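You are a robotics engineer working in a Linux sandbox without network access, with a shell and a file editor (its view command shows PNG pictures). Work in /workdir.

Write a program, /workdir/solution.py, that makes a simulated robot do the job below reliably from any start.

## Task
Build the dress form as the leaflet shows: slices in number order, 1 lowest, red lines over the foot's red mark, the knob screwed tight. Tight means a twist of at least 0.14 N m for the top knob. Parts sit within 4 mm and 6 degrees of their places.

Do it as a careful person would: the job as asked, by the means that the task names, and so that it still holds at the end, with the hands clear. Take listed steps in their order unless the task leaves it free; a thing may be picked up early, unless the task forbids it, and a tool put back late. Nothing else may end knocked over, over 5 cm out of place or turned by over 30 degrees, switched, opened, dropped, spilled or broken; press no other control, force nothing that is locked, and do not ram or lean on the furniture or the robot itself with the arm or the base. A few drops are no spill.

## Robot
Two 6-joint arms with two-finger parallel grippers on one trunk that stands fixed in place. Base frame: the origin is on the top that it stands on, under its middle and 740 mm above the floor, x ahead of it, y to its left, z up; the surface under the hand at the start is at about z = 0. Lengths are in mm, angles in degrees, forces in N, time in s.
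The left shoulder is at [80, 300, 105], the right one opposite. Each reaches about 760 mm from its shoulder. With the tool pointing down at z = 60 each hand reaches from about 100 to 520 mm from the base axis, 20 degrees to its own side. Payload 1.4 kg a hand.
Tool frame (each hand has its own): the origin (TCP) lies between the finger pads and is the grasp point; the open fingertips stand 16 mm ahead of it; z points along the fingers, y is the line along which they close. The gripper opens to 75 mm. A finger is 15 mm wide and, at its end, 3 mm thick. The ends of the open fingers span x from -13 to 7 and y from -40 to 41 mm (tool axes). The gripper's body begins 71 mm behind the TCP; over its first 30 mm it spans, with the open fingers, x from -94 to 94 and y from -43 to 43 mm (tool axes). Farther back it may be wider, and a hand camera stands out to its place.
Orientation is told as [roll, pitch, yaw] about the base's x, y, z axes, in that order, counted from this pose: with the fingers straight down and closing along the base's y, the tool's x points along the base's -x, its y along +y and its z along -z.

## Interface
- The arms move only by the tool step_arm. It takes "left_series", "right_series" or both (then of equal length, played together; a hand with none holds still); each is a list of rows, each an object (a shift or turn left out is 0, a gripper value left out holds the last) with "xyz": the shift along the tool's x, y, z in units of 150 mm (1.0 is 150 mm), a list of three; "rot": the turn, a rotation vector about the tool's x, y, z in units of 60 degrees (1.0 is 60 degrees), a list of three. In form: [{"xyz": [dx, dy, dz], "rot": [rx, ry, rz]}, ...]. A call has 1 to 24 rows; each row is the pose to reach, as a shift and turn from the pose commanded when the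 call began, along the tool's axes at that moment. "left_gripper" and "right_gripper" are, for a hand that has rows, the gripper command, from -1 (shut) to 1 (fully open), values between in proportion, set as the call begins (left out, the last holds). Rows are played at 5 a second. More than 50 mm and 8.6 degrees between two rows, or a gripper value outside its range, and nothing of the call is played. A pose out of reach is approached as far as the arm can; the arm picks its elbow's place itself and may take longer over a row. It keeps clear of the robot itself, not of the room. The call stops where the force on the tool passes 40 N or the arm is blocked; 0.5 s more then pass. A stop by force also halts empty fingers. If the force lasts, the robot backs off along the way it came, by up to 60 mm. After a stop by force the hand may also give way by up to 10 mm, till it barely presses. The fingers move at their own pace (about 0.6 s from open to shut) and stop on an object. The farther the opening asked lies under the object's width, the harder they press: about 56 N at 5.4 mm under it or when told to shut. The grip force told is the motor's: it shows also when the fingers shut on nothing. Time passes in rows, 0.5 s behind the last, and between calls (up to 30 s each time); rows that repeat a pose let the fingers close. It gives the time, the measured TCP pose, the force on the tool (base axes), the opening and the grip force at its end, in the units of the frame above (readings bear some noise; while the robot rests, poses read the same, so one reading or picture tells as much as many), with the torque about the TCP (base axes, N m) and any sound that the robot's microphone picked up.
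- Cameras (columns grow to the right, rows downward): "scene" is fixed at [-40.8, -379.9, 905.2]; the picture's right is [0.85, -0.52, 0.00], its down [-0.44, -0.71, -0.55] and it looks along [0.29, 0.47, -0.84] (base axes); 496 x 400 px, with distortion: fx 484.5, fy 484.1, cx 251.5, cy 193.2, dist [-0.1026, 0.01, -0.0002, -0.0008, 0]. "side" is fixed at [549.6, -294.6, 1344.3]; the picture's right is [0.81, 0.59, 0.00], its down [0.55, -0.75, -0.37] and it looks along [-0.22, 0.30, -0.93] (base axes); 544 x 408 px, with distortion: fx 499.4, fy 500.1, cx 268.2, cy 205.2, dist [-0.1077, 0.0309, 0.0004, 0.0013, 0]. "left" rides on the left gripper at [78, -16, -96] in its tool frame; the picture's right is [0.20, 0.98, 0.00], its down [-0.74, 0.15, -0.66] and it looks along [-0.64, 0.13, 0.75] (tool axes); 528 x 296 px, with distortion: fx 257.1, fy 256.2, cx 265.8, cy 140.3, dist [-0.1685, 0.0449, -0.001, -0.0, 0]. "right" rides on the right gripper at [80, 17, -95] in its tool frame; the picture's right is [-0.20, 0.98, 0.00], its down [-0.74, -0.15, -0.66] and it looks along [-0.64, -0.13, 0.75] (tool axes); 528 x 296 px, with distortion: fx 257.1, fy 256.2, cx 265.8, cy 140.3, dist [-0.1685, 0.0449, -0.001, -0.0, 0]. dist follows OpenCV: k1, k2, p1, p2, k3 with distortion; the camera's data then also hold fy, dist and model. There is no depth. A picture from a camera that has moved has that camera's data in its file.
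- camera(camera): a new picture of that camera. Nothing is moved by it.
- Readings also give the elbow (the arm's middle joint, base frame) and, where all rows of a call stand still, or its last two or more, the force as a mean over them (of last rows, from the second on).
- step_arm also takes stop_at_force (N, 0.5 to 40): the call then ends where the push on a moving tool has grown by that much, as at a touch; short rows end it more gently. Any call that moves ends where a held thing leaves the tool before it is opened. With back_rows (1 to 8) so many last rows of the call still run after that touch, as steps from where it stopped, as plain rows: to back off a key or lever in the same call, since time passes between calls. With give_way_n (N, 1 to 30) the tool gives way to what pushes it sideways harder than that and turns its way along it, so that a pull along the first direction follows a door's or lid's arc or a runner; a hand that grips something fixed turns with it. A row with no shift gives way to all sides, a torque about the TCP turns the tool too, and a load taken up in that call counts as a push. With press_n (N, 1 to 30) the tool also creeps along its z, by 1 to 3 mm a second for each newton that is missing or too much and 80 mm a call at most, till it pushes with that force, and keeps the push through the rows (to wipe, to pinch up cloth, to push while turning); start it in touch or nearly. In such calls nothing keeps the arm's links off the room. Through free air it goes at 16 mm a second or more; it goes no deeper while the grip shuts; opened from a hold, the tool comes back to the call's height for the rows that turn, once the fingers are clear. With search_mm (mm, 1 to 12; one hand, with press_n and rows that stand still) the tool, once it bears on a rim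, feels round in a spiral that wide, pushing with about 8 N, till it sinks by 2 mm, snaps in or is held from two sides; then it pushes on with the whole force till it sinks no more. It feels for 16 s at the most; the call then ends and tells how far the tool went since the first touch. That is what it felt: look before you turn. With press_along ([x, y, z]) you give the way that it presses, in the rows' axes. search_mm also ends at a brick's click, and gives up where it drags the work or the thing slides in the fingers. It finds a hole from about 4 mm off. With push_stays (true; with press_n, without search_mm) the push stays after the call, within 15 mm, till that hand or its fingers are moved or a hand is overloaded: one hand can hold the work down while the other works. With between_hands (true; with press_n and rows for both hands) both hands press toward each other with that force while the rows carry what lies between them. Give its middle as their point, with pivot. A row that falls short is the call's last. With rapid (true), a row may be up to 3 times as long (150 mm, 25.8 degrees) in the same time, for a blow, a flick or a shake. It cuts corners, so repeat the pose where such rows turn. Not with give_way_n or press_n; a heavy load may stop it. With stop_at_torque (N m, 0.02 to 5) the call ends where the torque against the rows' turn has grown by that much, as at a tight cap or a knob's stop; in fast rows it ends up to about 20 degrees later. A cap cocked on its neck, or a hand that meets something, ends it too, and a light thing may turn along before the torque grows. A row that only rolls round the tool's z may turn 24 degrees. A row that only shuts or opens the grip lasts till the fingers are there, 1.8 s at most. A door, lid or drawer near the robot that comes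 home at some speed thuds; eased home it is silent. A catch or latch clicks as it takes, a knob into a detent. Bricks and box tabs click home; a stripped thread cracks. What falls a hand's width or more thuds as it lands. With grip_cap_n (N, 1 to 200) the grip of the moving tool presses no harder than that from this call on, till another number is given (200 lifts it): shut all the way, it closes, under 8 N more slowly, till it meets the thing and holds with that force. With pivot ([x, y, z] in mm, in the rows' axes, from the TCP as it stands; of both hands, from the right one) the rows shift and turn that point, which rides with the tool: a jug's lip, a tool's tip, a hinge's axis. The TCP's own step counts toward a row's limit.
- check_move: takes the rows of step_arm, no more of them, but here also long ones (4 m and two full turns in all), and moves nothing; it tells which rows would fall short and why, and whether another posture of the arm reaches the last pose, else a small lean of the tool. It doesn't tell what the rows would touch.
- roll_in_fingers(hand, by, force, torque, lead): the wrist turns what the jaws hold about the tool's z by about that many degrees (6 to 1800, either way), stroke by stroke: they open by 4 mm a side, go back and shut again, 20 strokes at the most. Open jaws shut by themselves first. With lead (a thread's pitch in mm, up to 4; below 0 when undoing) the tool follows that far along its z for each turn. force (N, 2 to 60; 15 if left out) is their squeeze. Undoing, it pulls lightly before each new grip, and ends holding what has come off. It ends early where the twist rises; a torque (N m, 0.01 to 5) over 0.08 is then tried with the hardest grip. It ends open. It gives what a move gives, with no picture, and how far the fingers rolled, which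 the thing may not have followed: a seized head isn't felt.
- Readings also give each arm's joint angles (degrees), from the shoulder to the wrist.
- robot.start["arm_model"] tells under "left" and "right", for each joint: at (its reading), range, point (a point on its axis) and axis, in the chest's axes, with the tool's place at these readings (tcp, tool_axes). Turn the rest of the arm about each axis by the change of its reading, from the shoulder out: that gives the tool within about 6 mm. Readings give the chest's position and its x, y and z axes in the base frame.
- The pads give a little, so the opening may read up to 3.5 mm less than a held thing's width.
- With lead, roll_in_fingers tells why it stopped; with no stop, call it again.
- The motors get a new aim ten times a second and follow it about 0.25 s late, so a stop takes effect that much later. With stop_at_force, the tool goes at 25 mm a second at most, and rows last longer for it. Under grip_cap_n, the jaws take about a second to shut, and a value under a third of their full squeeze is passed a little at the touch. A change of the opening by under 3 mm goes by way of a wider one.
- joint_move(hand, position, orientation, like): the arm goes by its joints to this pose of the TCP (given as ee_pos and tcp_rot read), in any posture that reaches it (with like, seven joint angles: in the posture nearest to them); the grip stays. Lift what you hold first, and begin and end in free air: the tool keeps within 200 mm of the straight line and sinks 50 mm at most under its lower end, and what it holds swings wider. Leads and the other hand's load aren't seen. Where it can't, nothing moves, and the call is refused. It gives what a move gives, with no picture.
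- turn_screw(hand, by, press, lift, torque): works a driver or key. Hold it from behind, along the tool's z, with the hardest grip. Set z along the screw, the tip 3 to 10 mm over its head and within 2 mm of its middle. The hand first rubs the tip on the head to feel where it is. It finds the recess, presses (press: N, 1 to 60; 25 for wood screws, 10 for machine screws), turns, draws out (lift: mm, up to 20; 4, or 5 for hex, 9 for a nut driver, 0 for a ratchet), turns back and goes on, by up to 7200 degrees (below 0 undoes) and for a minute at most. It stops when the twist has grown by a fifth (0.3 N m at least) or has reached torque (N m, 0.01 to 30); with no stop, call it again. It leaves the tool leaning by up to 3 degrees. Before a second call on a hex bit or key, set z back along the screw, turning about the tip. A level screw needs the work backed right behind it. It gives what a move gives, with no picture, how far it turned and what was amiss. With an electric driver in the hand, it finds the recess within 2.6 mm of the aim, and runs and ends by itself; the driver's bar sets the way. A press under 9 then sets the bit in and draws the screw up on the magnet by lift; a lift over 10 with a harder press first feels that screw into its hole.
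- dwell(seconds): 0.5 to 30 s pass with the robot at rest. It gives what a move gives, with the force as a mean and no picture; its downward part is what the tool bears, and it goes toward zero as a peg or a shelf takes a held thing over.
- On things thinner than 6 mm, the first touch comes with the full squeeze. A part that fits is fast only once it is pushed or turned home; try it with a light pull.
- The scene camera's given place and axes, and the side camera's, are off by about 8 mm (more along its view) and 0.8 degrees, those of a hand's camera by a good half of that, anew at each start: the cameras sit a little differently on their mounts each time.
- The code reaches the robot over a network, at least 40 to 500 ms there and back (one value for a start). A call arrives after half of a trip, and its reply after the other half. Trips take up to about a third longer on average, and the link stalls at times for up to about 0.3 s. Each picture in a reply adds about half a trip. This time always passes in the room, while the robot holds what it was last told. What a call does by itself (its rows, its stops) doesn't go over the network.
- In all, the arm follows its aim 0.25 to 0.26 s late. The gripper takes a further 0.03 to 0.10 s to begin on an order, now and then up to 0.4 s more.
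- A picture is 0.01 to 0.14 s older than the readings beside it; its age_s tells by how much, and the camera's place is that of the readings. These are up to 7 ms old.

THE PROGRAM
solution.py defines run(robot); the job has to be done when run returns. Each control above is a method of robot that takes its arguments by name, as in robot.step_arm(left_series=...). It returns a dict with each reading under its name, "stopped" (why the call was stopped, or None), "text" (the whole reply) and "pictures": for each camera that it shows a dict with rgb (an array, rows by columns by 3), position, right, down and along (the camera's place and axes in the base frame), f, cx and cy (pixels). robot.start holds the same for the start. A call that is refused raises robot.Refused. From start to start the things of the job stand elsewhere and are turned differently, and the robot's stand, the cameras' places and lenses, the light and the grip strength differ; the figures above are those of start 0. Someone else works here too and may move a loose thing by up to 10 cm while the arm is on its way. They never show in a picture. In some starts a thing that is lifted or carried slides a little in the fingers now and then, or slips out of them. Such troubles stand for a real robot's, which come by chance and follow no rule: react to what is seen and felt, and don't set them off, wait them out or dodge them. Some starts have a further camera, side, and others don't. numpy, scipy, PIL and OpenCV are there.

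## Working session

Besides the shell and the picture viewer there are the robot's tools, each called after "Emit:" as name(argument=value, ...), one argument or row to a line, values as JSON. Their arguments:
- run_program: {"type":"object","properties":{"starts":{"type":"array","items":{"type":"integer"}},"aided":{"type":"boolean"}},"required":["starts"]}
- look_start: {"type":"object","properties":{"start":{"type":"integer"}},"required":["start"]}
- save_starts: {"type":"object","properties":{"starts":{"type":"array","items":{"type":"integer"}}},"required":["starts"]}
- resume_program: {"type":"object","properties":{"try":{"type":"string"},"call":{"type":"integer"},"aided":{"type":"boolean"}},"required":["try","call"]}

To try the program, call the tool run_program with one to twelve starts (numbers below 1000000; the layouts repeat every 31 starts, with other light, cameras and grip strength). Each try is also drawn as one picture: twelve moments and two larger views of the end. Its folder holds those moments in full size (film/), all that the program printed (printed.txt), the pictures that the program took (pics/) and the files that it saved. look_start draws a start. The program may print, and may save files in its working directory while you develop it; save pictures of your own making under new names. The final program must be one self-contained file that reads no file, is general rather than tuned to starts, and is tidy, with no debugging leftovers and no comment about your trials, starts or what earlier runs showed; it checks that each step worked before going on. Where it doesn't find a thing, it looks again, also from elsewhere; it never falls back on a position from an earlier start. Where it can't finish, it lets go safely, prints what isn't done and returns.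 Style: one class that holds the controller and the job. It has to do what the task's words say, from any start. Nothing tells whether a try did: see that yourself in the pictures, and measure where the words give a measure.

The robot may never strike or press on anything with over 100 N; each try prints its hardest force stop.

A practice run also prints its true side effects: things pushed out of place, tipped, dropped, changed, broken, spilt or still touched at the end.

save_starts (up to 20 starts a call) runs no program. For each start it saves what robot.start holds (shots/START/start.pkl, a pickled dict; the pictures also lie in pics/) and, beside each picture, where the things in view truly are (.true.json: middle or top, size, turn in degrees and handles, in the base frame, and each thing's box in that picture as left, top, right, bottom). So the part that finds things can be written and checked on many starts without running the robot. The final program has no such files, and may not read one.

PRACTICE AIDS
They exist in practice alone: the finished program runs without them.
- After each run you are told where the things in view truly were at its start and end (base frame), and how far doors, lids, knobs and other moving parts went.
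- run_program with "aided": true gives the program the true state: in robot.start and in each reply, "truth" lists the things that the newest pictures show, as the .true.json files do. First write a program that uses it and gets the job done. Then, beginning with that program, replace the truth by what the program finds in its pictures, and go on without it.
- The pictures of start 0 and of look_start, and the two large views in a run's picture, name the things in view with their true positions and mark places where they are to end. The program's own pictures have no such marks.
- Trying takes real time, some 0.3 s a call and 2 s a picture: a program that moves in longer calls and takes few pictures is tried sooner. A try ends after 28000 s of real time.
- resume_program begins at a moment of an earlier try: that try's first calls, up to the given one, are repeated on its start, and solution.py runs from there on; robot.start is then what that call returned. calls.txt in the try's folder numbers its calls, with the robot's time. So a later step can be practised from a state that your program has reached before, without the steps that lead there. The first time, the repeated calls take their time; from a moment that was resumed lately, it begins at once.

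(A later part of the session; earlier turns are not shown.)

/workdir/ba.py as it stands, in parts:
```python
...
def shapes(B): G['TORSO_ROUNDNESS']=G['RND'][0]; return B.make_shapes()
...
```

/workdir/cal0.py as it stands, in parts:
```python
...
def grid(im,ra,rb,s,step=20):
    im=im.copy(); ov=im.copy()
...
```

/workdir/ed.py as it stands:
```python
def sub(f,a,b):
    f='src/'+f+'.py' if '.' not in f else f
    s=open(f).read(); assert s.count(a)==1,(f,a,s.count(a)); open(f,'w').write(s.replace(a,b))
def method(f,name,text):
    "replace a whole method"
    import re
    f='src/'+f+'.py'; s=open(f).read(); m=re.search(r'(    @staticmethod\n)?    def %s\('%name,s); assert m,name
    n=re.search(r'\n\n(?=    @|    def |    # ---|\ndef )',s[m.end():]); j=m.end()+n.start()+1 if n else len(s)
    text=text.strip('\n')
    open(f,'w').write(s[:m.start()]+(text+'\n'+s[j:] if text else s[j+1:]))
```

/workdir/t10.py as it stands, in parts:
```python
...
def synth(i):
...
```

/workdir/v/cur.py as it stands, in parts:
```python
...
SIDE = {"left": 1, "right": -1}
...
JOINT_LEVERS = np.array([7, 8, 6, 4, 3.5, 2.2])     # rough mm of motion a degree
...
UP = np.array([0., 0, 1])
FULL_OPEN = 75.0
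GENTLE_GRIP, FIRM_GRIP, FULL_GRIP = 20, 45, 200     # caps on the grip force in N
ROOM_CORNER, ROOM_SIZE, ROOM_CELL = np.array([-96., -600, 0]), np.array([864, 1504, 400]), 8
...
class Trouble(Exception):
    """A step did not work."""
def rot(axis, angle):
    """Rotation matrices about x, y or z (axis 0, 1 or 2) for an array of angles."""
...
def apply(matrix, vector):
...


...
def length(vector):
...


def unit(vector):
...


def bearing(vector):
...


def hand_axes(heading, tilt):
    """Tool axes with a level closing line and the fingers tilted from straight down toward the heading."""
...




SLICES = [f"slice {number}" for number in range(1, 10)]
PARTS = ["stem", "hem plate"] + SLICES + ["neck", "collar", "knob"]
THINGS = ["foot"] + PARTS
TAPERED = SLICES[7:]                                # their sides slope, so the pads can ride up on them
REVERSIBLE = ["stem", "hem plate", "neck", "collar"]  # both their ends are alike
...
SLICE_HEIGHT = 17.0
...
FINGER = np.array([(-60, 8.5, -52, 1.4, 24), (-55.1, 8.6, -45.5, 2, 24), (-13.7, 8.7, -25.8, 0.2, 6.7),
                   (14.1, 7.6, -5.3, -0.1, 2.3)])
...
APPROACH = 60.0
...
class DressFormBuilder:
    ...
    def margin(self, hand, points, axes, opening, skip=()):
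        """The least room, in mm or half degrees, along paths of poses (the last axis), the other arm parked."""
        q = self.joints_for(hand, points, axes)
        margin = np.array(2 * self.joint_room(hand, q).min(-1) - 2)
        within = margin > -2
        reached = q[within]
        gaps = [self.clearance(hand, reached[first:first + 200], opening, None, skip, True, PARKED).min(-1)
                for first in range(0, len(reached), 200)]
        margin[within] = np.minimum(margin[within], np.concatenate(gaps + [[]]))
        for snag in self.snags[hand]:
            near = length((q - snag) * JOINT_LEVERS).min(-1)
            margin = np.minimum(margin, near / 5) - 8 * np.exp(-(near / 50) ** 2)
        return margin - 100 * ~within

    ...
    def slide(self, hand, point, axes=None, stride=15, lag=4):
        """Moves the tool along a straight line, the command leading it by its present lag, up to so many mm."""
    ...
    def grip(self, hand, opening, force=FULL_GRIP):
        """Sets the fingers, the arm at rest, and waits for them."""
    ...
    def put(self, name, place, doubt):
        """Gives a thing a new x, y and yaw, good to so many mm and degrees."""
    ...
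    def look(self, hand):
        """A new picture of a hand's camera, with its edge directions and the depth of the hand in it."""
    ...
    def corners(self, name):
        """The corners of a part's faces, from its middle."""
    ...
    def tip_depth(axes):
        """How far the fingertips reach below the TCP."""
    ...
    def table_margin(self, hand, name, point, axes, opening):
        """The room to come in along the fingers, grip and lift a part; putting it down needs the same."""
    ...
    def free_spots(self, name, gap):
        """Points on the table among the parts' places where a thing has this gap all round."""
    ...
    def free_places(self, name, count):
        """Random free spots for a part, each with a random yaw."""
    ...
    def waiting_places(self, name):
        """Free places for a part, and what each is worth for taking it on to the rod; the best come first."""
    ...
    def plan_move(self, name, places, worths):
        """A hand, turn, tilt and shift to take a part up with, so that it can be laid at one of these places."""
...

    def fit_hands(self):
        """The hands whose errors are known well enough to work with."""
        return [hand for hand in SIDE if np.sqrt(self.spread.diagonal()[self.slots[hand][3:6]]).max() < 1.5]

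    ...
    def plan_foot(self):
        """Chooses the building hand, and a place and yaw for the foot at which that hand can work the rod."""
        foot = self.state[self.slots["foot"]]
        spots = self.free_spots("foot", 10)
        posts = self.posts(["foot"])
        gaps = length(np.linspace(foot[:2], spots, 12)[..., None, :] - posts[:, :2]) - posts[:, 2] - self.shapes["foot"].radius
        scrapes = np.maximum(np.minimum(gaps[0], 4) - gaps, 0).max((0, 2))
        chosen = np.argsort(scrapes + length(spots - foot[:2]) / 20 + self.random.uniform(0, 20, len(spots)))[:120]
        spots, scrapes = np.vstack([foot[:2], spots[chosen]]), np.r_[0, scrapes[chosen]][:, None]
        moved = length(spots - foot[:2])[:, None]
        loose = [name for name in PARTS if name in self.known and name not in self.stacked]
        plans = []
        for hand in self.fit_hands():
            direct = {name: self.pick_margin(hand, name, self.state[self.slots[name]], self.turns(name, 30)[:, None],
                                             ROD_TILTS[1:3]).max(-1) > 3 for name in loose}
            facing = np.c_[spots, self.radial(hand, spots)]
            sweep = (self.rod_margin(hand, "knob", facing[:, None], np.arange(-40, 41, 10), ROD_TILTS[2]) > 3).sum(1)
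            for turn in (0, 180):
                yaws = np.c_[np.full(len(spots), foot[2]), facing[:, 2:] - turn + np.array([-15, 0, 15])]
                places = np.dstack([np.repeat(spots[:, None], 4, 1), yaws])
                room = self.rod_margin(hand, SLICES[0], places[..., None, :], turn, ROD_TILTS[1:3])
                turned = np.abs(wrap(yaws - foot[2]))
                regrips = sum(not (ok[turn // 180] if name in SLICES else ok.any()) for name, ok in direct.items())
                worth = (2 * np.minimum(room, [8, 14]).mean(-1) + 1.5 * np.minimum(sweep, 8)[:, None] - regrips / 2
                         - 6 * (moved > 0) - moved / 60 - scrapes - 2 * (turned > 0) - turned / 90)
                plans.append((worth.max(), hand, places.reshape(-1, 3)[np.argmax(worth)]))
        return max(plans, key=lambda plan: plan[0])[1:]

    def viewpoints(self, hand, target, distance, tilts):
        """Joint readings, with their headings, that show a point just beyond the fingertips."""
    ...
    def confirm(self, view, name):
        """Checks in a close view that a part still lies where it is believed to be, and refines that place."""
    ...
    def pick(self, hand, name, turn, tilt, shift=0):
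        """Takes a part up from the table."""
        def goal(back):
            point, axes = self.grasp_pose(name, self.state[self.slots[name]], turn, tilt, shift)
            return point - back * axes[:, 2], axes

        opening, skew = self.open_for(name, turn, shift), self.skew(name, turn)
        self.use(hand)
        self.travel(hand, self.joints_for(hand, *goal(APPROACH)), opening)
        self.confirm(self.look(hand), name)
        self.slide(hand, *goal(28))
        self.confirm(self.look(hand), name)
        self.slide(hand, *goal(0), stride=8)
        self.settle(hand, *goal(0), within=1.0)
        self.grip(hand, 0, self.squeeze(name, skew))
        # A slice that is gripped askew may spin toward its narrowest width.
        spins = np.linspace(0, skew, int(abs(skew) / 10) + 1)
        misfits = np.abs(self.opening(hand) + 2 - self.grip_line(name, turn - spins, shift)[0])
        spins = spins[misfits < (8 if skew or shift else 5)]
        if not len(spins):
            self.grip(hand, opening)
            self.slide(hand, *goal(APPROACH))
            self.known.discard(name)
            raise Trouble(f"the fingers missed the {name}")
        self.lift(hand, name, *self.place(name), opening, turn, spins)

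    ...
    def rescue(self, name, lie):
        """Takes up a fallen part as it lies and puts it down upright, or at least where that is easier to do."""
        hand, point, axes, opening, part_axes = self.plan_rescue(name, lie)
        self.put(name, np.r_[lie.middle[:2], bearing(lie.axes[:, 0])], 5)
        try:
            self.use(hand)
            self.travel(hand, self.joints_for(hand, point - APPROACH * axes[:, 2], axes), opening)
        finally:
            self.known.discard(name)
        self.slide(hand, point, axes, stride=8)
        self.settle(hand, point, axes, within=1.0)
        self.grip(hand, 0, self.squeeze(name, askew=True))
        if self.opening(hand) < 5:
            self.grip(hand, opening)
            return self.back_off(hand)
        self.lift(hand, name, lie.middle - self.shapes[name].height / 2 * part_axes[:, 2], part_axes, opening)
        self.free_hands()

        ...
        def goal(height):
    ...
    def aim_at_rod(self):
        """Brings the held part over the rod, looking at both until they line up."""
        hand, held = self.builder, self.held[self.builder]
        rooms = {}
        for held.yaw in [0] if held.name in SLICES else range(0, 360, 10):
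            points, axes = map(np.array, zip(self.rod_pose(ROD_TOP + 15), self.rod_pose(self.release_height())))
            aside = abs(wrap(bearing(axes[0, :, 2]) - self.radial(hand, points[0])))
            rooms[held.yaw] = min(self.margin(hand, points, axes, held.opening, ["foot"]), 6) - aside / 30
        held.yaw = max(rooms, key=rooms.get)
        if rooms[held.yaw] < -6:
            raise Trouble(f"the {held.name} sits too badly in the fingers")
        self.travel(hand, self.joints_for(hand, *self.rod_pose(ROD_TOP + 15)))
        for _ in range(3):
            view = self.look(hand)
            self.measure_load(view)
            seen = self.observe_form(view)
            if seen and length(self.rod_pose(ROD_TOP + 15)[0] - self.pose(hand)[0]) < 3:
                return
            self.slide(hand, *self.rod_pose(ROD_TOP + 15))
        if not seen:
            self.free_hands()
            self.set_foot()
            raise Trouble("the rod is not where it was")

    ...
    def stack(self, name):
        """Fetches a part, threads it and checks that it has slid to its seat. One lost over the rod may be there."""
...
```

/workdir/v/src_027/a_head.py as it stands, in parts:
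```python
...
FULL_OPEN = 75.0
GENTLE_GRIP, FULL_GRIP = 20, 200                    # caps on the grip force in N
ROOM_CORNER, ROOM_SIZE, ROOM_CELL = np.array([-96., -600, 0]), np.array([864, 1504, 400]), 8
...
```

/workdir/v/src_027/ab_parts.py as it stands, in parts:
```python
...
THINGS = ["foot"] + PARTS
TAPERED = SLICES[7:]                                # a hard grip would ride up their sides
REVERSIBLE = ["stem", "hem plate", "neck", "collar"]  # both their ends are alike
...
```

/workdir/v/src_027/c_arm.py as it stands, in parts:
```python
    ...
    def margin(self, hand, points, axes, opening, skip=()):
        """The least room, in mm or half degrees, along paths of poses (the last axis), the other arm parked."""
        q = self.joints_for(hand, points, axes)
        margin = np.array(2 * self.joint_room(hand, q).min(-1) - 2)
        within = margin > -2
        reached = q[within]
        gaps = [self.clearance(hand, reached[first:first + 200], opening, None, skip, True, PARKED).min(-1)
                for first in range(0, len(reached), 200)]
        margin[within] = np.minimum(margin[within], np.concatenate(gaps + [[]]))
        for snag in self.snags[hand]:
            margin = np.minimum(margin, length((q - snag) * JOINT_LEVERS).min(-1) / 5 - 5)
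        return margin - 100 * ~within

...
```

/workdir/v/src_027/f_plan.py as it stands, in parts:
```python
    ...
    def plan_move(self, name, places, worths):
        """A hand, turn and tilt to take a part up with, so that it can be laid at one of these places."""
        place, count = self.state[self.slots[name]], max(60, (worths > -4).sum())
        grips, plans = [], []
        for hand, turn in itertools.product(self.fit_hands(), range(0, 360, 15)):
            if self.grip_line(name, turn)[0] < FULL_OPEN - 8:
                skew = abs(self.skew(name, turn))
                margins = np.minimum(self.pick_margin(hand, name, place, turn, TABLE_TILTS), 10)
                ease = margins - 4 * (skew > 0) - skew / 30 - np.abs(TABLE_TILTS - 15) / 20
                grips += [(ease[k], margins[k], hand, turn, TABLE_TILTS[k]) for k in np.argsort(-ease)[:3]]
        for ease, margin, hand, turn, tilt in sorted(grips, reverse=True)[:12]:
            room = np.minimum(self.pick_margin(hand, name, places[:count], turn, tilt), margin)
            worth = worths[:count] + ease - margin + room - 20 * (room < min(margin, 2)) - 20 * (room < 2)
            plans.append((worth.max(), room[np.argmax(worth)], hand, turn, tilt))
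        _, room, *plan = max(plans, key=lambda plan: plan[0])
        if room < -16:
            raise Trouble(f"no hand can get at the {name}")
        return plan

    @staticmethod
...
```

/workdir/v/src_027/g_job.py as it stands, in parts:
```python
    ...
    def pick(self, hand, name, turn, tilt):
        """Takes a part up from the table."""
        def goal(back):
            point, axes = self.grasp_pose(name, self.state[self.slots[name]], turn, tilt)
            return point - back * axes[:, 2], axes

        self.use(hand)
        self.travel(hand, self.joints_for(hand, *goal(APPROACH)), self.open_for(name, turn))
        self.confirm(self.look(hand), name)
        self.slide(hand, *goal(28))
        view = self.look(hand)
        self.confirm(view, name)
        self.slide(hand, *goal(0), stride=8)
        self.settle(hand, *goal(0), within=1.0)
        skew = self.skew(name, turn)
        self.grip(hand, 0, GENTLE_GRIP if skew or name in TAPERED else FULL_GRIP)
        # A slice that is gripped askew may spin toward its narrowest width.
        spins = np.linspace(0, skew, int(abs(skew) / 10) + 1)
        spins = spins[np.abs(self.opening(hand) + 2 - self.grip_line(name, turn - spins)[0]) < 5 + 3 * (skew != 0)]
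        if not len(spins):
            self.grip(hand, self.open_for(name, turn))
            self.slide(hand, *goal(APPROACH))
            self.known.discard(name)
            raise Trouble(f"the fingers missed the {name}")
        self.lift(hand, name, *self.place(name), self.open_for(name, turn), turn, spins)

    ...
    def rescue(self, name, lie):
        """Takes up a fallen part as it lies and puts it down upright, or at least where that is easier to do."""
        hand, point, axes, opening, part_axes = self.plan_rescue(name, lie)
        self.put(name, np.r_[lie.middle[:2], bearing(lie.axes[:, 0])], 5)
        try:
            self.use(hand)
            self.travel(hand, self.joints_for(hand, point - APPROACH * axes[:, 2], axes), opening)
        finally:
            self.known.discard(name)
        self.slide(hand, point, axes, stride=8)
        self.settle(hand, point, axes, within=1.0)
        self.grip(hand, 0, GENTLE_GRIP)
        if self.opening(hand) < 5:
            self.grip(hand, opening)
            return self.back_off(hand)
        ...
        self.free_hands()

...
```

View /workdir/v/a.png

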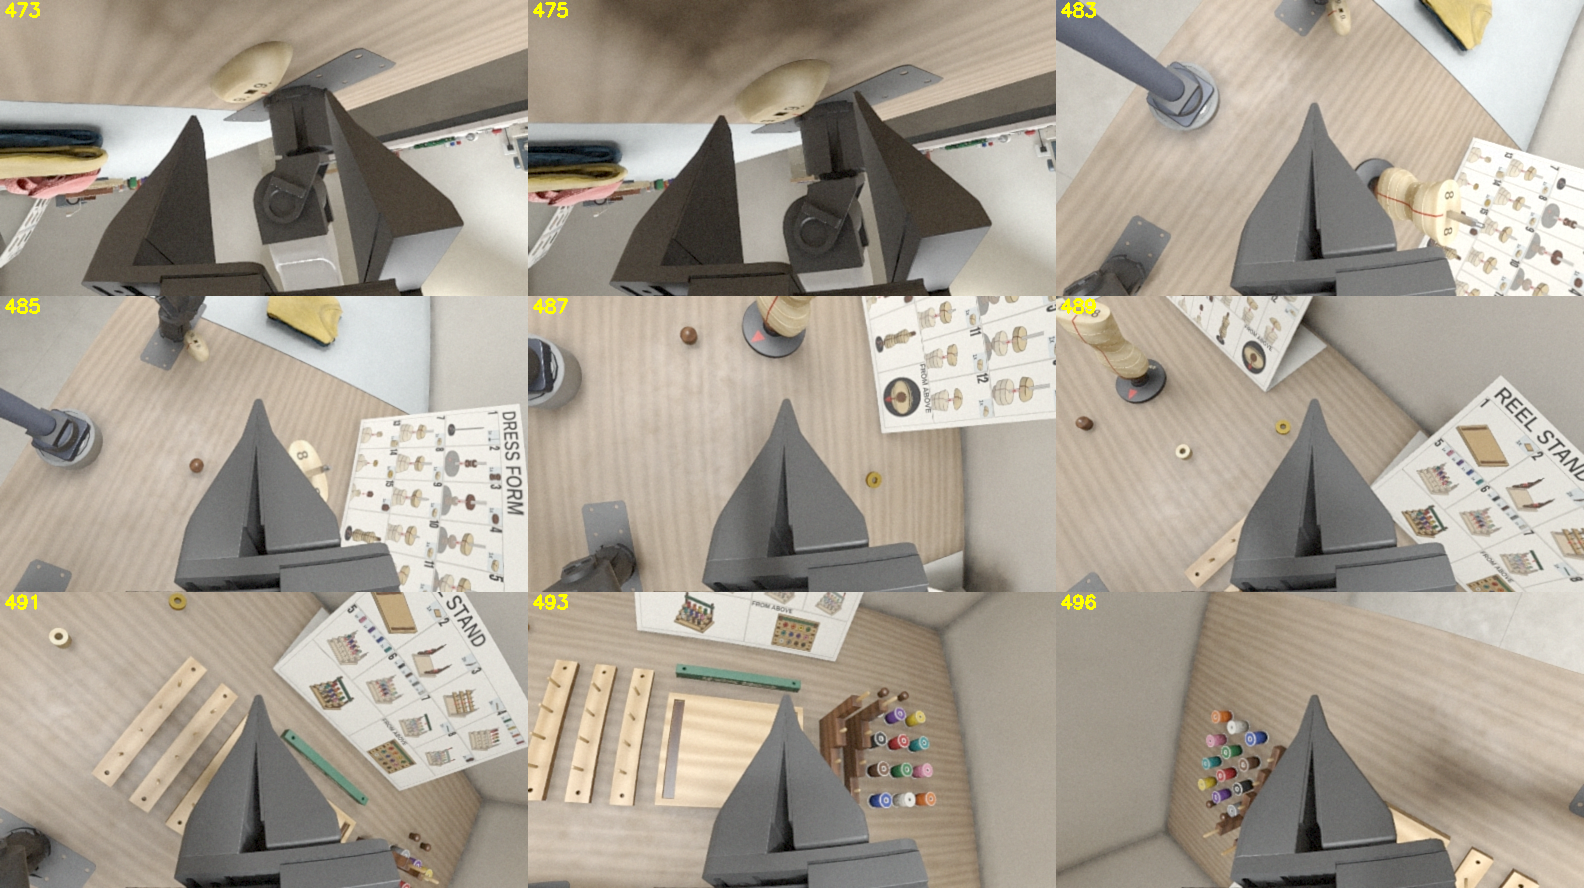

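```bash
cd /workdir; cat src/e_find.py
```

```text
    # ---------------------------------------------------------------- finding things

    def observe(self, view, name):
        """Looks for a thing where it is believed to be and learns from it. Gives the fit, if it is in sight."""
        self.fade(view.hand, view.q)
        point, axes, jacobian = self.relative(view, name)
        if not (0.5 * length(point) < point[2] < 600 and length(self.project(view, point) - [264, 148]) < 290):
            return None
        if name == "rod":
            # Its shiny faces may vanish against the background, so they tell nothing sure about its yaw.
            jacobian[:, self.slots["foot"][2]] = 0
        floor = np.diag([0.15, 0.15, 0.2 + 0.004 * point[2], 0.7, 0.7, 0.7]) ** 2
        expected = jacobian @ self.spread @ jacobian.T + floor
        slack = np.diag([1, 1, 1, 0.3, 0.3, 0.3]) ** 2
        found = self.fit(view, self.shapes[name], point, axes, expected + slack, self.cover(view, name))
        on_table = name in self.known and name not in self.stacked
        if found is None or found.share < {"foot": 0.3, "rod": 0.06}.get(name, 0.55 if on_table else 0.12):
            return None
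        change = np.linalg.solve(np.linalg.inv(expected) + found.information, found.pull)
        found.surprise = np.sqrt(change @ np.linalg.solve(expected, change))
        found.good = found.score > 0.4 and found.agreement > 0.4 and found.surprise < 6
        if found.good:
            self.learn(jacobian, found, floor)
        return found

    def observe_fingers(self, view):
        """Learns from the fingers' outline how the camera sits on the hand."""
        point, axes, jacobian = self.relative(view, "tool")
        floor = np.diag([0.3, 0.3, 0.8, 0.5, 0.5, 0.5]) ** 2
        cover = np.full_like(view.hand_depth, 1e4)
        cover[-80:] = 1
        found = self.fit(view, self.fingers(view.opening), point, axes, jacobian @ self.spread @ jacobian.T + floor, cover)
        if found and found.score > 0.5:
            self.learn(jacobian, found, floor)
        return found

    def cover(self, view, name):
        """Depth of what may hide a thing: the hand, its load, and the form as far as it is built."""
        depth = view.hand_depth.copy()
        for other in ["foot", "rod"] + self.stacked if "foot" in self.known else []:
            if other != name:
                self.draw(view, depth, self.shapes[other], *self.relative(view, other)[:2])
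        return depth

    def from_above(self, view, height, step):
        """A view laid out on a level plane, y growing with the row: colours, where they are valid, and the grid."""
        x, y = (np.arange(0, size, step, np.float32) + low for low, size in zip(ROOM_CORNER[:2], ROOM_SIZE))
        grid = np.dstack(np.broadcast_arrays(x, y[:, None], np.float32(height))).astype(np.float32)
        camera, turn = self.camera_pose(view)
        points = (grid - np.float32(camera)) @ np.float32(turn)
        pixels = self.project(view, points)
        free = np.float32(cv2.erode(view.hand_depth, np.ones((7, 7))) > 1e3)
        valid = (self.sample(free, pixels) > 0.99) & (length(points) < 2.6 * (camera[2] - height))
        colour = self.sample(view.light, pixels)
        colour[~valid] = np.median(view.light, (0, 1))
        return colour, valid, grid

    @staticmethod
    def peaks(response, count, apart):
        """Rows and columns of the highest local maxima."""
        row, column = np.nonzero((response == cv2.dilate(response, np.ones((apart, apart)))) & (response > 0))
        best = np.argsort(-response[row, column])[:count]
        return list(zip(row[best], column[best]))

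    def spot_slices(self, view):
        """The slices that a view shows, known by their marks: name, place, yaw and likeness."""
        colour, valid, grid = self.from_above(view, SLICE_HEIGHT, 1.5)
        detail = self.markings(colour)
        inner, outer = (cv2.GaussianBlur(colour[..., 0], (0, 0), size) for size in (1.7, 4))
        holes = (outer - inner) * outer
        spots = [(column + dx, row + dy) for row, column in self.peaks(holes * valid, 25, 5)
                 for dx in (-0.5, 0.0, 0.5) for dy in (-0.5, 0.0, 0.5)]
        if not spots:
            return []
        layers = cv2.split(detail)
        patches = np.array([np.dstack([cv2.getRectSubPix(layer, (65, 65), spot) for layer in layers]).ravel()
                            for spot in spots])
        patterns, weights = self.patterns
        likeness = patches @ patterns.T / np.sqrt(patches ** 2 @ weights.T + 1e-6)
        camera, turn = self.camera_pose(view)
        sightings = []
        while likeness.max() > 0.53:
            spot, pattern = np.unravel_index(np.argmax(likeness), likeness.shape)
            point = grid[0, 0] + np.r_[1.5 * np.array(spots[spot]), 0]
            sightings.append(SimpleNamespace(name=SLICES[pattern // 72], place=np.r_[point[:2], 5 * (pattern % 72)],
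                                             likeness=likeness.max(), view=view, ray=unit(point - camera) @ turn))
            likeness[length(np.array(spots) - spots[spot]) < 20] = 0
        return sightings

    def calibrate_roughly(self, views):
        """Fits the arms' errors and the slices' places to the rays along which the slices' holes were seen."""
        start, stiffness = self.state.copy(), np.linalg.inv(self.spread)
        for scales in ((60, 40, 25, 15, 10, 6), (10, 6, 4, 3)):
            sightings = [sighting for view in views for sighting in self.spot_slices(view)]
            for name in {sighting.name for sighting in sightings}:
                own = [sighting for sighting in sightings if sighting.name == name]
                places = np.array([sighting.place for sighting in own])
                support = (length(places[:, None, :2] - places[:, :2]) < 1.5 * scales[0]) @ [s.likeness ** 6 for s in own]
                self.put(name, places[np.argmax(support + [s.likeness / 100 for s in own])], 0)
                stiffness[self.slots[name][:2], self.slots[name][:2]] = 1e-4
                stiffness[self.slots[name][2], self.slots[name][2]] = 1 / 4 ** 2
                start[self.slots[name]] = self.state[self.slots[name]]
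            for scale in scales:
                information, pull = stiffness.copy(), stiffness @ (start - self.state)
                for sighting in sightings:
                    point, axes, jacobian = self.relative(sighting.view, sighting.name)
                    rim = SLICE_HEIGHT * axes[:, 2]
                    across = np.eye(3) - np.outer(sighting.ray, sighting.ray)
                    lever = across @ (jacobian[:3] + np.radians(np.cross(jacobian[3:].T, rim)).T)
                    miss = -across @ (point + rim)
                    weight = 1 / (1 + (length(miss) / scale) ** 2) ** 2 / (0.7 * scale) ** 2
                    information += weight * lever.T @ lever
                    pull += weight * lever.T @ miss
                self.state += np.linalg.solve(information, pull)
        self.spread = np.linalg.inv(information)

    def overhead(self, views):
        """The median of the views, laid out just above the table at 3 mm a pixel; also where that is valid."""
        colours, valid, grids = map(np.array, zip(*(self.from_above(view, 10, 3) for view in views)))
        middle = np.maximum(valid.sum(0) - 1, 0) // 2
        ranked = np.sort(colours + 9 * (~valid & valid.any(0))[..., None], 0)
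        return np.float32(np.take_along_axis(ranked, middle[None, ..., None], 0)[0]), valid.any(0), grids[0]

    @staticmethod
    def busyness(colour):
        """Near 0 where a view from above is as plain as the table, near 1 on outlines."""
        slope = np.square(np.gradient(np.log(colour + 0.08), axis=(0, 1))).sum((0, -1))
        return slope / (slope + 0.08 ** 2)

    def spot_turned(self, name, views):
        """Places, not far from the other things, where the views show a circle like the thing's upper rim."""
        radius, height = max(PROFILES[name], key=lambda corner: corner[0] + corner[1] / 4)
        directions = count = 0
        for view in views:
            colour, valid, grid = self.from_above(view, height, 2)
            dy, dx = np.gradient(np.log(colour + 0.08), axis=(0, 1))
            valid = ndimage.binary_erosion(valid)
            power = (dx * dx + dy * dy).mean(-1) + 0.02 ** 2
            directions = directions + np.array([dx * dx - dy * dy, 2 * dx * dy]).mean(-1) * valid / power
            count = count + valid
        y, x = 2 * np.mgrid[-30:31, -30:31]
        ring, angle = np.exp(-((np.hypot(x, y) - radius) / 2) ** 2), 2 * np.arctan2(y, x)
        response = sum(cv2.filter2D(layer / (count + 0.3), -1, ring * wave)
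                       for layer, wave in zip(directions, (np.cos(angle), np.sin(angle))))
        response[length(grid[..., None, :2] - self.first_places).min(-1) > 260] = 0
        for other in self.known - set(self.stacked):
            response[length(grid[..., :2] - self.place(other)[0][:2]) < 0.8 * self.shapes[other].radius + 8] = 0
        return [np.r_[grid[spot][:2], 0] for spot in self.peaks(response, 8, 11)]

    def mark_yaw(self, place, views):
        """The foot's yaw, by the redness round its top."""
        yaws = np.arange(0, 360, 3)
        ring = np.r_[place[:2], 0] + rot(2, yaws) @ np.mean(FOOT_MARK, 0)
        redness = 0
        for view in views:
            camera, turn = self.camera_pose(view)
            colour = self.sample(view.light, self.project(view, (ring - camera) @ turn))
            redness = redness + np.maximum(colour[:, 0] - 1.7 * colour[:, 1], 0)
        return yaws[np.argmax(ndimage.gaussian_filter1d(redness, 3, mode="wrap"))]

    def mistaken(self, name, views, middle):
        """Knob and neck are alike in size; tells whether the views show the other one's shade round a point."""
        shades = []
        for view in views:
            camera, turn = self.camera_pose(view)
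            pixels = self.project(view, (middle - camera) @ turn + 8 * rot(2, np.arange(0, 360, 20))[..., 0])
            if (self.sample(view.hand_depth, pixels) > 1e3).all():
                green = view.light[..., 1]
                shades.append(np.median(self.sample(green, pixels)) / np.median(green[view.hand_depth > 1e3]))
        return bool(shades) and name == ("knob" if np.median(shades) > 0.58 else "neck")

    def try_place(self, name, place, views):
        """How well the views bear out that a thing is at a place; the filter is left as it was."""
        saved = self.state.copy(), self.spread.copy(), dict(self.posture), set(self.known)
        self.put(name, place, [4, 4, 5])
        scores = []
        for view in sorted(views, key=lambda view: length(self.relative(view, name)[0])):
            found = self.observe(view, name)
            if found:
                scores.append(found.score * found.agreement * (1 if found.good else 0.5))
            if len(scores) == 5 or (len(scores) == 3 and max(scores) < 0.15):
                break
        place = self.state[self.slots[name]]
        self.state, self.spread, self.posture, self.known = saved
        return sum(scores) / (len(scores) + 0.3) * (not self.mistaken(name, views, np.r_[place[:2], 14])), place

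    def find(self, name, views, share=0.0):
        """Searches the views for a thing, which must score this share of what it first did. Tells if it was found."""
        self.known.discard(name)
        if name in SLICES:
            places = [seen.place for view in views for seen in self.spot_slices(view) if seen.name == name]
        else:
            places = self.spot_turned(name, views)
        if name == "foot":
            places = [np.r_[place[:2], self.mark_yaw(place, views)] for place in places]
        trials = [self.try_place(name, place, views) for place in places]
        score, place = max(trials, key=lambda trial: trial[0], default=(0, None))
        if score < max(0.25, share * self.first_scores.get(name, 0)):
            return False
        if not share:
            self.first_scores[name] = score
        self.put(name, place, [2, 2, 4])
        for view in views:
            self.observe(view, name)
        return True

    def spot_strays(self, name, views):
        """Points on the table where the views show something of a part's size that no known thing explains."""
        colour, valid = (cv2.resize(np.float32(layer).swapaxes(0, 1), self.table.shape[::-1], interpolation=cv2.INTER_AREA)
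                         for layer in self.overhead(views)[:2])
        tone, cells, posts = np.log(colour + 0.08), self.cells() + ROOM_CELL / 2, self.posts()
        free = (valid > 0.9) & (self.table > 5) & ((length(cells[..., None, :] - posts[:, :2]) - posts[:, 2]).min(-1) > 4)
        odd = 0
        for _ in range(3):
            plain = np.dstack([free * (1 - odd) + 1e-6] * 3)
            table = cv2.GaussianBlur(tone * plain, (0, 0), 6) / cv2.GaussianBlur(plain, (0, 0), 6)
            odd = 1 - 1 / (1 + (length(tone - table) / 0.3) ** 4)
        odd = cv2.GaussianBlur(np.float32(free * odd), (0, 0), 0.5 * self.shapes[name].radius / ROOM_CELL)
        return [cells[peak] for peak in self.peaks(odd, 6, 7) if odd[peak] > 0.1]

    @staticmethod
    def cells():
        return ROOM_CORNER[:2] + ROOM_CELL * np.dstack(np.indices(ROOM_SIZE[:2] // ROOM_CELL))

    def match_lie(self, name, views, lie, doubt):
        """The best of many random changes of a part's middle and axes, by the edges in all views."""
        shape = self.shapes[name]
        changes = doubt * self.random.normal(size=(800, 6)) * self.random.random((800, 1)) ** 0.3
        changes[0] = 0
        arm = shape.height / 2 * lie.axes[:, 2]
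        at_base = changes - np.c_[np.cross(np.radians(changes[:, 3:]), arm), 0 * changes[:, 3:]]
        scores, weight = np.zeros(len(changes)), 30
        for view in views:
            camera, turn = self.camera_pose(view)
            edges = self.visible_edges(view, shape, (lie.middle - arm - camera) @ turn, turn.T @ lie.axes, view.cover)
            if edges.share > 0.2:
                scores += edges.weight.sum() * self.agreement(view, edges, at_base @ np.kron(np.eye(2), turn))
                weight += edges.weight.sum()
        # The knob's ends are easily mixed up, but on its side it always rests with its tip down.
        rise = (from_rotvec(changes[:, 3:]) @ lie.axes[:, 2])[:, 2]
        scores[(name == "knob") & (rise > -0.07) & (rise < 0.8)] = 0
        best = changes[np.argmax(scores)]
        return SimpleNamespace(middle=lie.middle + best[:3], axes=from_rotvec(best[3:]) @ lie.axes,
                               score=scores.max() / weight, evidence=scores.max() - 0.25 * weight)

    def make_out(self, name, views, near):
        """How a part lies near a point, on whichever side and maybe on top of another: middle, axes and score."""
        def remoteness(view):
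            camera, turn = self.camera_pose(view)
            point, view.cover = (middle - camera) @ turn, self.cover(view, name)
            return length(point) + 1000 * (self.sample(view.cover, self.project(view, point[None]))[0] < point[2] - 30)

        middle = np.r_[near[:2], 14]
        views = sorted(views, key=remoteness)[:4]
        lies = [SimpleNamespace(middle=middle, axes=rot(2, yaw) @ rot(1, pitch))
                for yaw in range(0, 360, 20) for pitch in (0, 180 if name in SLICES else 95)]
        doubt = np.array([9, 9, 8, 10, 10, 8]) * (1.0 if name in SLICES else 0.7)
        for scale, kept in ((1, 36), (0.7, 24), (0.5, 14), (0.35, 10), (0.2, 6), (0.12, 4), (0.07, 2)):
            lies = sorted((self.match_lie(name, views, lie, scale * doubt) for lie in lies[:kept]),
                          key=lambda lie: -lie.evidence)
        best = lies[0]
        if best.middle[2] + (self.corners(name) @ best.axes[2]).min() < -6 or self.mistaken(name, views, best.middle):
            best.score = best.evidence = 0
        return best

    def corners(self, name):
        """The corners of a part's faces, from its middle."""
        return self.shapes[name].faces[:, 0] - self.shapes[name].height / 2 * UP

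    def likely_spots(self, name, views):
        """Where a lost part may be, by these views: first if it stands as it should, then in any way at all."""
        if self.find(name, views, 0.65):
            yield self.place(name)[0]
        self.known.discard(name)
        sightings = [seen for view in views for seen in self.spot_slices(view)]
        spots = [seen.place[:2] for seen in sorted(sightings, key=lambda seen: -seen.likeness) if seen.name == name][:2]
        spots += [spot for spot in self.spot_strays(name, views) if not any(
            seen.name != name and seen.likeness > 0.62 and length(seen.place[:2] - spot) < 20 for seen in sightings)]
        lies = sorted((self.make_out(name, views, spot) for spot in spots), key=lambda lie: -lie.evidence)
        yield from [lie.middle for lie in lies[:3] if lie.score > 0.3]

    def tall_points(self, views):
        """Points on whatever stands up from the table, from features that two views share."""
        features = []
        for view in views:
            lens = view.picture
            keys, looks = cv2.SIFT_create(800).detectAndCompute(lens["rgb"], np.uint8(view.hand_depth > 1e3))
            if len(keys) > 10:
                matrix = np.array([[lens["f"], 0, lens["cx"]], [0, lens["fy"], lens["cy"]], [0, 0, 1]])
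                flat = cv2.undistortPoints(cv2.KeyPoint_convert(keys), matrix, np.array(lens["dist"]))[:, 0]
                camera, turn = self.camera_pose(view)
                features.append((camera, unit(np.c_[flat, np.ones(len(flat))]) @ turn.T, unit(looks)))
        points = [np.zeros((0, 3))]
        for (camera, rays, looks), (camera2, rays2, looks2) in itertools.combinations(features, 2):
            unlike = 1 - looks @ looks2.T
            best, second = np.partition(unlike, 1, 1)[:, :2].T
            rays2 = rays2[unlike.argmin(1)]
            normal = np.cross(rays, rays2)
            depth = (np.cross(camera2 - camera, rays2) * normal).sum(-1) / (length(normal) ** 2 + 1e-9)
            met = (best < 0.5 * second) & (np.abs(unit(normal) @ (camera2 - camera)) < 2) & (length(normal) > 0.15)
            points.append((camera + depth[:, None] * rays)[met & (depth > 100)])
        points = np.vstack(points)
        points = points[(points[:, 2] > 30) & (points[:, 2] < 290)]
        return points[cKDTree(points).query_ball_point(points, 30, return_length=True) > 3]

    def map_room(self, views):
        """Maps the free table, and the distance of every point from what else is there."""
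        colour, valid, grid = self.overhead(views)
        beside = np.min([length(grid[..., :2] - [x, y]) - radius for x, y, radius, _ in self.posts()[len(ROBOT_POSTS):]], 0)
        colour = cv2.medianBlur(colour, 5)
        ratio = np.log((colour + 0.08) / (np.median(colour[(beside > 12) & (beside < 30)], 0) + 0.08))
        table = ((self.busyness(colour) < 0.6) & valid & (np.abs(ratio.mean(-1) + 0.2) < 0.47)
                 & (np.ptp(ratio, axis=-1) < 0.18) | (beside < 12))
        disc = np.hypot(*np.mgrid[-6:7, -6:7]) < 6.5
        regions = ndimage.label(ndimage.binary_erosion(table, disc))[0]
        table = ndimage.binary_dilation(np.isin(regions, regions[beside < 0]) & (regions > 0), disc)
        blobs = ndimage.label(~table)[0]
        table |= (np.bincount(blobs.ravel()) < 200)[blobs]
        size = tuple(ROOM_SIZE[1::-1] // ROOM_CELL)
        self.table = cv2.resize(ndimage.distance_transform_edt(table).T * 3, size, interpolation=cv2.INTER_AREA)
        points = self.tall_points(views)
        points = points[length(np.abs(points[:, :2]) - [60, 300]) > 160]
        cells = np.clip((points[:, :2] - ROOM_CORNER[:2]) // ROOM_CELL, 0, np.array(size[::-1]) - 1).astype(int)
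        heights = np.full(self.table.shape, 45.0)
        np.maximum.at(heights, tuple(cells.T), points[:, 2])
        crowded = ndimage.uniform_filter(np.float32(heights > 60), 7) > 0.15
        self.set_room(np.where((self.table < 2) | crowded & (heights > 60), ndimage.maximum_filter(heights, (3, 7)), -100))

    def set_room(self, heights):
        free = np.arange(0, ROOM_SIZE[2], ROOM_CELL) > heights[..., None]
        self.room = ROOM_CELL * (ndimage.distance_transform_edt(free) - 0.5)

    def posts(self, skip=()):
        """Upright cylinders round the arms' bases, the camera pole and the things: x, y, radius, height."""
        posts = list(ROBOT_POSTS)
        for name in sorted(self.known.union(self.stacked) - set(skip) - {held.name for held in self.held.values() if held}):
            stacked = name in self.stacked
            if stacked and "foot" in skip:
                continue
            shape, (point, axes) = self.shapes[name], self.place("foot" if stacked else name)
            top, width = shape.height + (self.seat(name) if stacked else 0), np.abs(shape.faces[..., 1]).max()
            if name == "foot":
                posts += [(*point[:2], shape.radius, 16), (*point[:2], 20, top), (*point[:2], 7, ROD_TOP)]
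            else:
                posts += [(*(point + end * (shape.radius - width) * axes[:, 0])[:2], width + 1, top)
                          for end in ((-1, 0, 1) if name in SLICES else (0,))]
        return np.array(posts)

    def seat(self, name=None):
        """The height at which a part, or else the next one, sits on the rod."""
        below = self.stacked if name is None else PARTS[:PARTS.index(name)]
        return sum(self.shapes[part].height for part in ["foot"] + below)
```

```bash
cd /workdir; cp v/src_027/*.py src/; cat > /tmp/e2.py <<'EOF'
from ed import *
sub('a_head','GENTLE_GRIP, FULL_GRIP = 20, 200                    # caps on the grip force in N','GENTLE_GRIP, FIRM_GRIP, FULL_GRIP = 20, 45, 200     # caps on the grip force in N')
sub('ab_parts','TAPERED = SLICES[7:]                                # a hard grip would ride up their sides','TAPERED = SLICES[7:]                                # their sides slope, so the pads can ride up on them')
sub('f_plan','''    def fit_hands(self):''','''    @staticmethod
    def squeeze(name, askew):
        """The grip force: firm on sloping sides, gentle where a hard one would spin the part out."""
        return FIRM_GRIP if name in TAPERED else GENTLE_GRIP if askew else FULL_GRIP

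    def fit_hands(self):''')
sub('g_job','''        view = self.look(hand)
        self.confirm(view, name)
        self.slide(hand, *goal(0), stride=8)''','''        self.confirm(self.look(hand), name)
        self.slide(hand, *goal(0), stride=8)''')
sub('g_job','GENTLE_GRIP if skew or name in TAPERED else FULL_GRIP','self.squeeze(name, askew=skew != 0)')
sub('g_job','self.grip(hand, 0, GENTLE_GRIP)','self.grip(hand, 0, self.squeeze(name, askew=True))')
sub('c_arm','''            margin = np.minimum(margin, length((q - snag) * JOINT_LEVERS).min(-1) / 5 - 5)
''','''            near = length((q - snag) * JOINT_LEVERS).min(-1)
            margin = np.minimum(margin, near / 5) - 8 * np.exp(-(near / 50) ** 2)
''')
sub('f_plan','''        """A hand, turn and tilt to take a part up with, so that it can be laid at one of these places."""''','''        """A grip with which a part can be laid at one of these places: its room, the hand, the turn and the tilt."""''')
sub('f_plan','''            plans.append((worth.max(), room[np.argmax(worth)], hand, turn, tilt))
        _, room, *plan = max(plans, key=lambda plan: plan[0])
        if room < -16:
            raise Trouble(f"no hand can get at the {name}")
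        return plan
''','''            plans.append((worth.max(), margin, hand, turn, tilt))
        return max(plans, key=lambda plan: plan[0])[1:]

    def scrapes(self, name, spots):
        """How much closer than is good a thing comes to another on its straight way to each of these spots."""
        posts, ways = self.posts([name]), np.linspace(self.place(name)[0][:2], spots, 12)
        gaps = length(ways[..., None, :] - posts[:, :2]) - posts[:, 2] - self.shapes[name].radius
        return np.maximum(np.minimum(gaps[0], 4) - gaps, 0).max((0, 2))

    def plan_push(self, name, count=2500):
        """A stroke of the shut fingers that pushes a part to a free spot: its room, the hand, its ends and its axes."""
        place, turn = self.place(name)
        spots = self.free_places(name, 8 * count)[:, :2]
        costs = self.scrapes(name, spots) / 2 + length(spots - place[:2]) / 25
        chosen = np.argsort(costs + self.random.uniform(0, 12, len(costs)))[:count]
        pushes = np.c_[spots[chosen] - place[:2], np.zeros(count)]
        behind = (-unit(pushes) @ turn @ self.corners(name).T).max(1)[:, None]
        tilts, gaps = self.random.uniform(-30, 45, count), self.random.uniform(8, 30, (count, 1))
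        axes = hand_axes(self.random.uniform(0, 360, count), tilts)
        tool = place + np.outer(4 + self.tip_depth(axes), UP) - FINGER[-1, 0] * axes[..., 2] * [1, 1, 0]
        starts, ends = tool - (behind + gaps) * unit(pushes), tool + pushes - behind * unit(pushes)
        back, plans = -APPROACH * axes[..., 2], []
        for hand in self.fit_hands():
            coming = self.margin(hand, np.stack([starts + back, starts + back / 3, starts], 1), axes[:, None], 0)
            going = self.margin(hand, np.stack([*np.linspace(starts, ends, 4), ends + back], 1), axes[:, None], 0, [name])
            room = np.minimum(coming, going)
            best = np.argmax(np.minimum(room, 5) + 3 * np.minimum(room, 2) - costs[chosen] - np.abs(tilts) / 15)
            plans.append((room[best], hand, starts[best], ends[best], axes[best]))
        return max(plans, key=lambda plan: plan[0])
''')
sub('f_plan','''        posts = self.posts(["foot"])
        gaps = length(np.linspace(foot[:2], spots, 12)[..., None, :] - posts[:, :2]) - posts[:, 2] - self.shapes["foot"].radius
        scrapes = np.maximum(np.minimum(gaps[0], 4) - gaps, 0).max((0, 2))
''','''        scrapes = self.scrapes("foot", spots)
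''')
EOF
python3 /tmp/e2.py; cat > t38.py <<'EOF'
from t10 import *
np.set_printoptions(precision=0)
for i,name,pl in((17,'slice 9',None),(17,'slice 9',[110,280,321]),(17,'slice 9',[118,281,321]),(10,'slice 5',None),(17,'knob',[112,300,0]),(17,'slice 9',[60,150,0]),(17,'slice 9',[70,40,90])):
    B,T=synth(i); B.known-=set(PARTS[:PARTS.index(name)]); B.builder='left'
    if pl: B.put(name,np.array(pl,float),[.5]*3)
    t=time.time(); PL,W=B.waiting_places(name); m=B.plan_move(name,PL,W); t1=time.time(); r,h,s,e,a=B.plan_push(name)
    print(i,name,B.state[B.slots[name]],'move',m,'push %.1f'%r,h,s,e,'head %d tilt %d'%(bearing(a[:,1])-90,np.degrees(np.arccos(-a[2,2]))),'%.1f %.1f'%(t1-t,time.time()-t1))
    print('   views',[[len(B.viewpoints(h,B.place(name)[0],d,tl)[0]) for h in SIDE] for d,tl in((250,range(-20,31,10)),(250,range(-20,61,10)),(350,range(-40,61,10)),(380,range(-20,21,10)))])
EOF
python3 t38.py
```

```text
17 slice 9 [145. 265. -87.] move (np.float64(-7.735052491213921), 'right', 210, np.float64(42.0)) push -5.6 left [119. 266.  19.] [237. 270.  19.] head 21 tilt 24 1.8 2.3
   views [[0, 7], [0, 14], [0, 16], [0, 1]]
17 slice 9 [110. 280. 321.] move (np.float64(-19.0), 'left', 45, np.float64(10.0)) push -19.5 left [ 69. 277.  19.] [293. 298.  19.] head 15 tilt 18 2.6 1.9
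   views [[0, 0], [0, 10], [0, 13], [0, 0]]
17 slice 9 [118. 281. 321.] move (np.float64(-19.0), 'left', 330, np.float64(0.0)) push -19.0 left [ 77. 279.  19.] [204. 291.  19.] head 30 tilt 17 2.3 1.6
   views [[0, 0], [0, 10], [0, 12], [0, 0]]
10 slice 5 [148. 372.  18.] move (np.float64(-1.191003365565372), 'left', 330, np.float64(-9.0)) push 5.2 left [123. 406.  19.] [213. 290.  19.] head -256 tilt 15 2.3 2.3
   views [[8, 0], [8, 0], [0, 11], [0, 0]]
17 knob [112. 300.   0.] move (np.float64(-16.0), 'left', 45, np.float64(-28.0)) push -19.0 left [ 98. 321.  19.] [165. 231.  19.] head 77 tilt 5 3.0 1.2
   views [[0, 0], [0, 7], [0, 11], [0, 0]]
17 slice 9 [ 60. 150.   0.] move (np.float64(-9.0), 'right', 180, np.float64(20.0)) push 7.5 right [113. 171.  20.] [ 55. 140.  20.] head -208 tilt 33 1.8 2.9
   views [[59, 10], [59, 15], [11, 18], [0, 5]]
17 slice 9 [70. 40. 90.] move (np.float64(10.0), 'left', 135, np.float64(35.0)) push 8.3 right [ 94. -17.  19.] [63. 74. 19.] head -24 tilt 23 1.4 4.1
   views [[26, 18], [34, 24], [27, 22], [14, 9]]
```

```bash
cd /workdir; cat > t39.py <<'EOF'
from t10 import *
np.set_printoptions(precision=0)
B,T=synth(17); name='slice 9'; B.known-=set(PARTS[:PARTS.index(name)]); place,turn=B.place(name)
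print(B.free_spots(name,12)[np.argsort(length(B.free_spots(name,12)-place[:2]))[::12][:14]].tolist())
H,TT=[g.ravel() for g in np.meshgrid(np.arange(0,360,15),np.arange(-45,61,7.5))]; axes=hand_axes(H,TT)
tool=place+np.outer(4+B.tip_depth(axes),UP)-FINGER[-1,0]*axes[...,2]*[1,1,0]; back=-60*axes[...,2]
for d in range(-120,121,20):
    u=rot(2,d)[:,0]; behind=(-u@turn@B.corners(name).T).max(); out=[]
    for hand in SIDE:
        best=(-99,)
        for gap in(6,10,16,24):
            s=tool-(behind+gap)*u; e=tool+(60-behind)*u
            m=np.minimum(B.margin(hand,np.stack([s+back,s+back/3,s],1),axes[:,None],0),B.margin(hand,np.stack([*np.linspace(s,e,4),e+back],1),axes[:,None],0,[name]))
            best=max(best,(round(m.max(),1),gap,H[m.argmax()],TT[m.argmax()],(m>0).sum()))
        out.append(tuple(float(x) for x in best))
    print(d,out)
EOF
python3 t39.py; grep -n "BASE_POSTS\|check_move" *.py | grep -v solution | head
```

```text
[[196.0, 220.0], [212.0, 228.0], [228.0, 268.0], [164.0, 180.0], [236.0, 276.0], [188.0, 180.0], [180.0, 172.0], [244.0, 292.0], [252.0, 260.0], [236.0, 204.0], [220.0, 180.0], [260.0, 244.0], [252.0, 212.0], [252.0, 204.0]]
-120 [(1.1, 24.0, 30.0, -15.0, 1.0), (7.1, 16.0, 120.0, 45.0, 1.0)]
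-100 [(-2.9, 6.0, 45.0, -22.5, 0.0), (-6.4, 16.0, 120.0, 45.0, 0.0)]
-80 [(-6.2, 6.0, 45.0, -15.0, 0.0), (-6.6, 10.0, 135.0, 52.5, 0.0)]
-60 [(-8.7, 6.0, 45.0, -15.0, 0.0), (-10.7, 6.0, 135.0, 52.5, 0.0)]
-40 [(-12.7, 6.0, 45.0, -30.0, 0.0), (-9.0, 6.0, 135.0, 52.5, 0.0)]
-20 [(-7.2, 6.0, 30.0, -30.0, 0.0), (-6.6, 6.0, 120.0, 52.5, 0.0)]
0 [(-4.3, 6.0, 15.0, -22.5, 0.0), (-4.0, 6.0, 135.0, 45.0, 0.0)]
20 [(-4.3, 10.0, 15.0, -22.5, 0.0), (-2.7, 6.0, 120.0, 45.0, 0.0)]
40 [(-4.3, 10.0, 15.0, -22.5, 0.0), (-3.0, 6.0, 135.0, 45.0, 0.0)]
60 [(-1.5, 16.0, 345.0, -45.0, 0.0), (2.3, 6.0, 120.0, 45.0, 2.0)]
80 [(6.8, 24.0, 30.0, -15.0, 4.0), (10.4, 16.0, 135.0, 45.0, 2.0)]
100 [(6.0, 24.0, 30.0, -15.0, 3.0), (5.8, 24.0, 135.0, 45.0, 1.0)]
120 [(3.3, 24.0, 30.0, -15.0, 3.0), (0.5, 24.0, 135.0, 45.0, 1.0)]
```

```bash
cd /workdir; cat > /tmp/e3.py <<'EOF'
from ed import *
method('f_plan','plan_push','''
    def plan_drag(self, name):
        """A way to draw a slice to a free spot with a fingertip in its hole: the room, the hand, the spot, the axes."""
        spots = self.free_places(name, 200) * [1, 1, 0]
        place = self.place(name)[0]
        costs = self.scrapes(name, spots[:, :2]) / 2 + length(spots - place) / 25
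        headings, tilts = (grid.ravel() for grid in np.meshgrid(range(0, 360, 10), range(25, 51, 5)))
        axes, plans = hand_axes(headings, tilts), []
        for hand, k in itertools.product(self.fit_hands(), np.argsort(costs)[:15:3]):
            points = self.hook_point(np.linspace(place, spots[k], 3)[:, None], axes)
            room = self.table_margin(hand, name, points, axes, 0).min(0)
            worth = np.minimum(room, 6) + 3 * np.minimum(room, 2) - np.abs(tilts - 40) / 10 - costs[k]
            plans.append((worth.max(), room[np.argmax(worth)], hand, spots[k], axes[np.argmax(worth)]))
        return max(plans, key=lambda plan: plan[0])[1:]

    @staticmethod
    def hook_point(place, axes):
        """Where the tool is when the lower corner of the shut fingers is in the mouth of a slice's hole."""
        return place + SLICE_HEIGHT * UP - apply(axes, [FINGER[-1, 1] - 1, 0, FINGER[-1, 0]])
''')
EOF
python3 /tmp/e3.py; sed -i 's/r,h,s,e,a=B.plan_push(name)/r,h,s,a=B.plan_drag(name); e=0/' t38.py; sed -i "s/(17,'knob',\[112,300,0\]),/(17,'slice 9',[135,330,20]),(17,'slice 9',[145,-290,90]),/" t38.py; python3 t38.py
```

```text
17 slice 9 [145. 265. -87.] move (np.float64(-7.735052491213921), 'right', 210, np.float64(42.0)) push 9.3 right [196. 212.   0.] 0 head -240 tilt 45 2.0 1.0
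   views [[0, 7], [0, 14], [0, 16], [0, 1]]
17 slice 9 [110. 280. 321.] move (np.float64(-19.0), 'left', 45, np.float64(10.0)) push -11.2 right [196. 212.   0.] 0 head -220 tilt 50 2.1 1.1
   views [[0, 0], [0, 10], [0, 13], [0, 0]]
17 slice 9 [118. 281. 321.] move (np.float64(-19.0), 'left', 330, np.float64(0.0)) push -8.6 right [196. 212.   0.] 0 head -230 tilt 50 2.2 1.2
   views [[0, 0], [0, 10], [0, 12], [0, 0]]
10 slice 5 [148. 372.  18.] move (np.float64(-1.191003365565372), 'left', 330, np.float64(-9.0)) push -2.5 left [212. 428.   0.] 0 head -50 tilt 25 2.5 0.7
   views [[8, 0], [8, 0], [0, 11], [0, 0]]
17 slice 9 [135. 330.  20.] move (np.float64(-13.0), 'left', 30, np.float64(0.0)) push -19.0 left [244. 260.   0.] 0 head 50 tilt 25 2.0 1.2
   views [[0, 0], [0, 0], [0, 11], [0, 0]]
17 slice 9 [ 145. -290.   90.] move (np.float64(-16.0), 'right', 0, np.float64(-28.0)) push 8.4 left [ 196. -220.    0.] 0 head -130 tilt 50 2.1 1.2
   views [[0, 0], [10, 0], [17, 0], [0, 0]]
17 slice 9 [ 60. 150.   0.] move (np.float64(-9.0), 'right', 180, np.float64(20.0)) push 16.1 right [ 76. 116.   0.] 0 head -250 tilt 40 2.3 2.2
   views [[59, 10], [59, 15], [11, 18], [0, 5]]
17 slice 9 [70. 40. 90.] move (np.float64(10.0), 'left', 135, np.float64(35.0)) push 19.0 left [116.  76.   0.] 0 head -150 tilt 40 1.4 2.2
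   views [[26, 18], [34, 24], [27, 22], [14, 9]]
```

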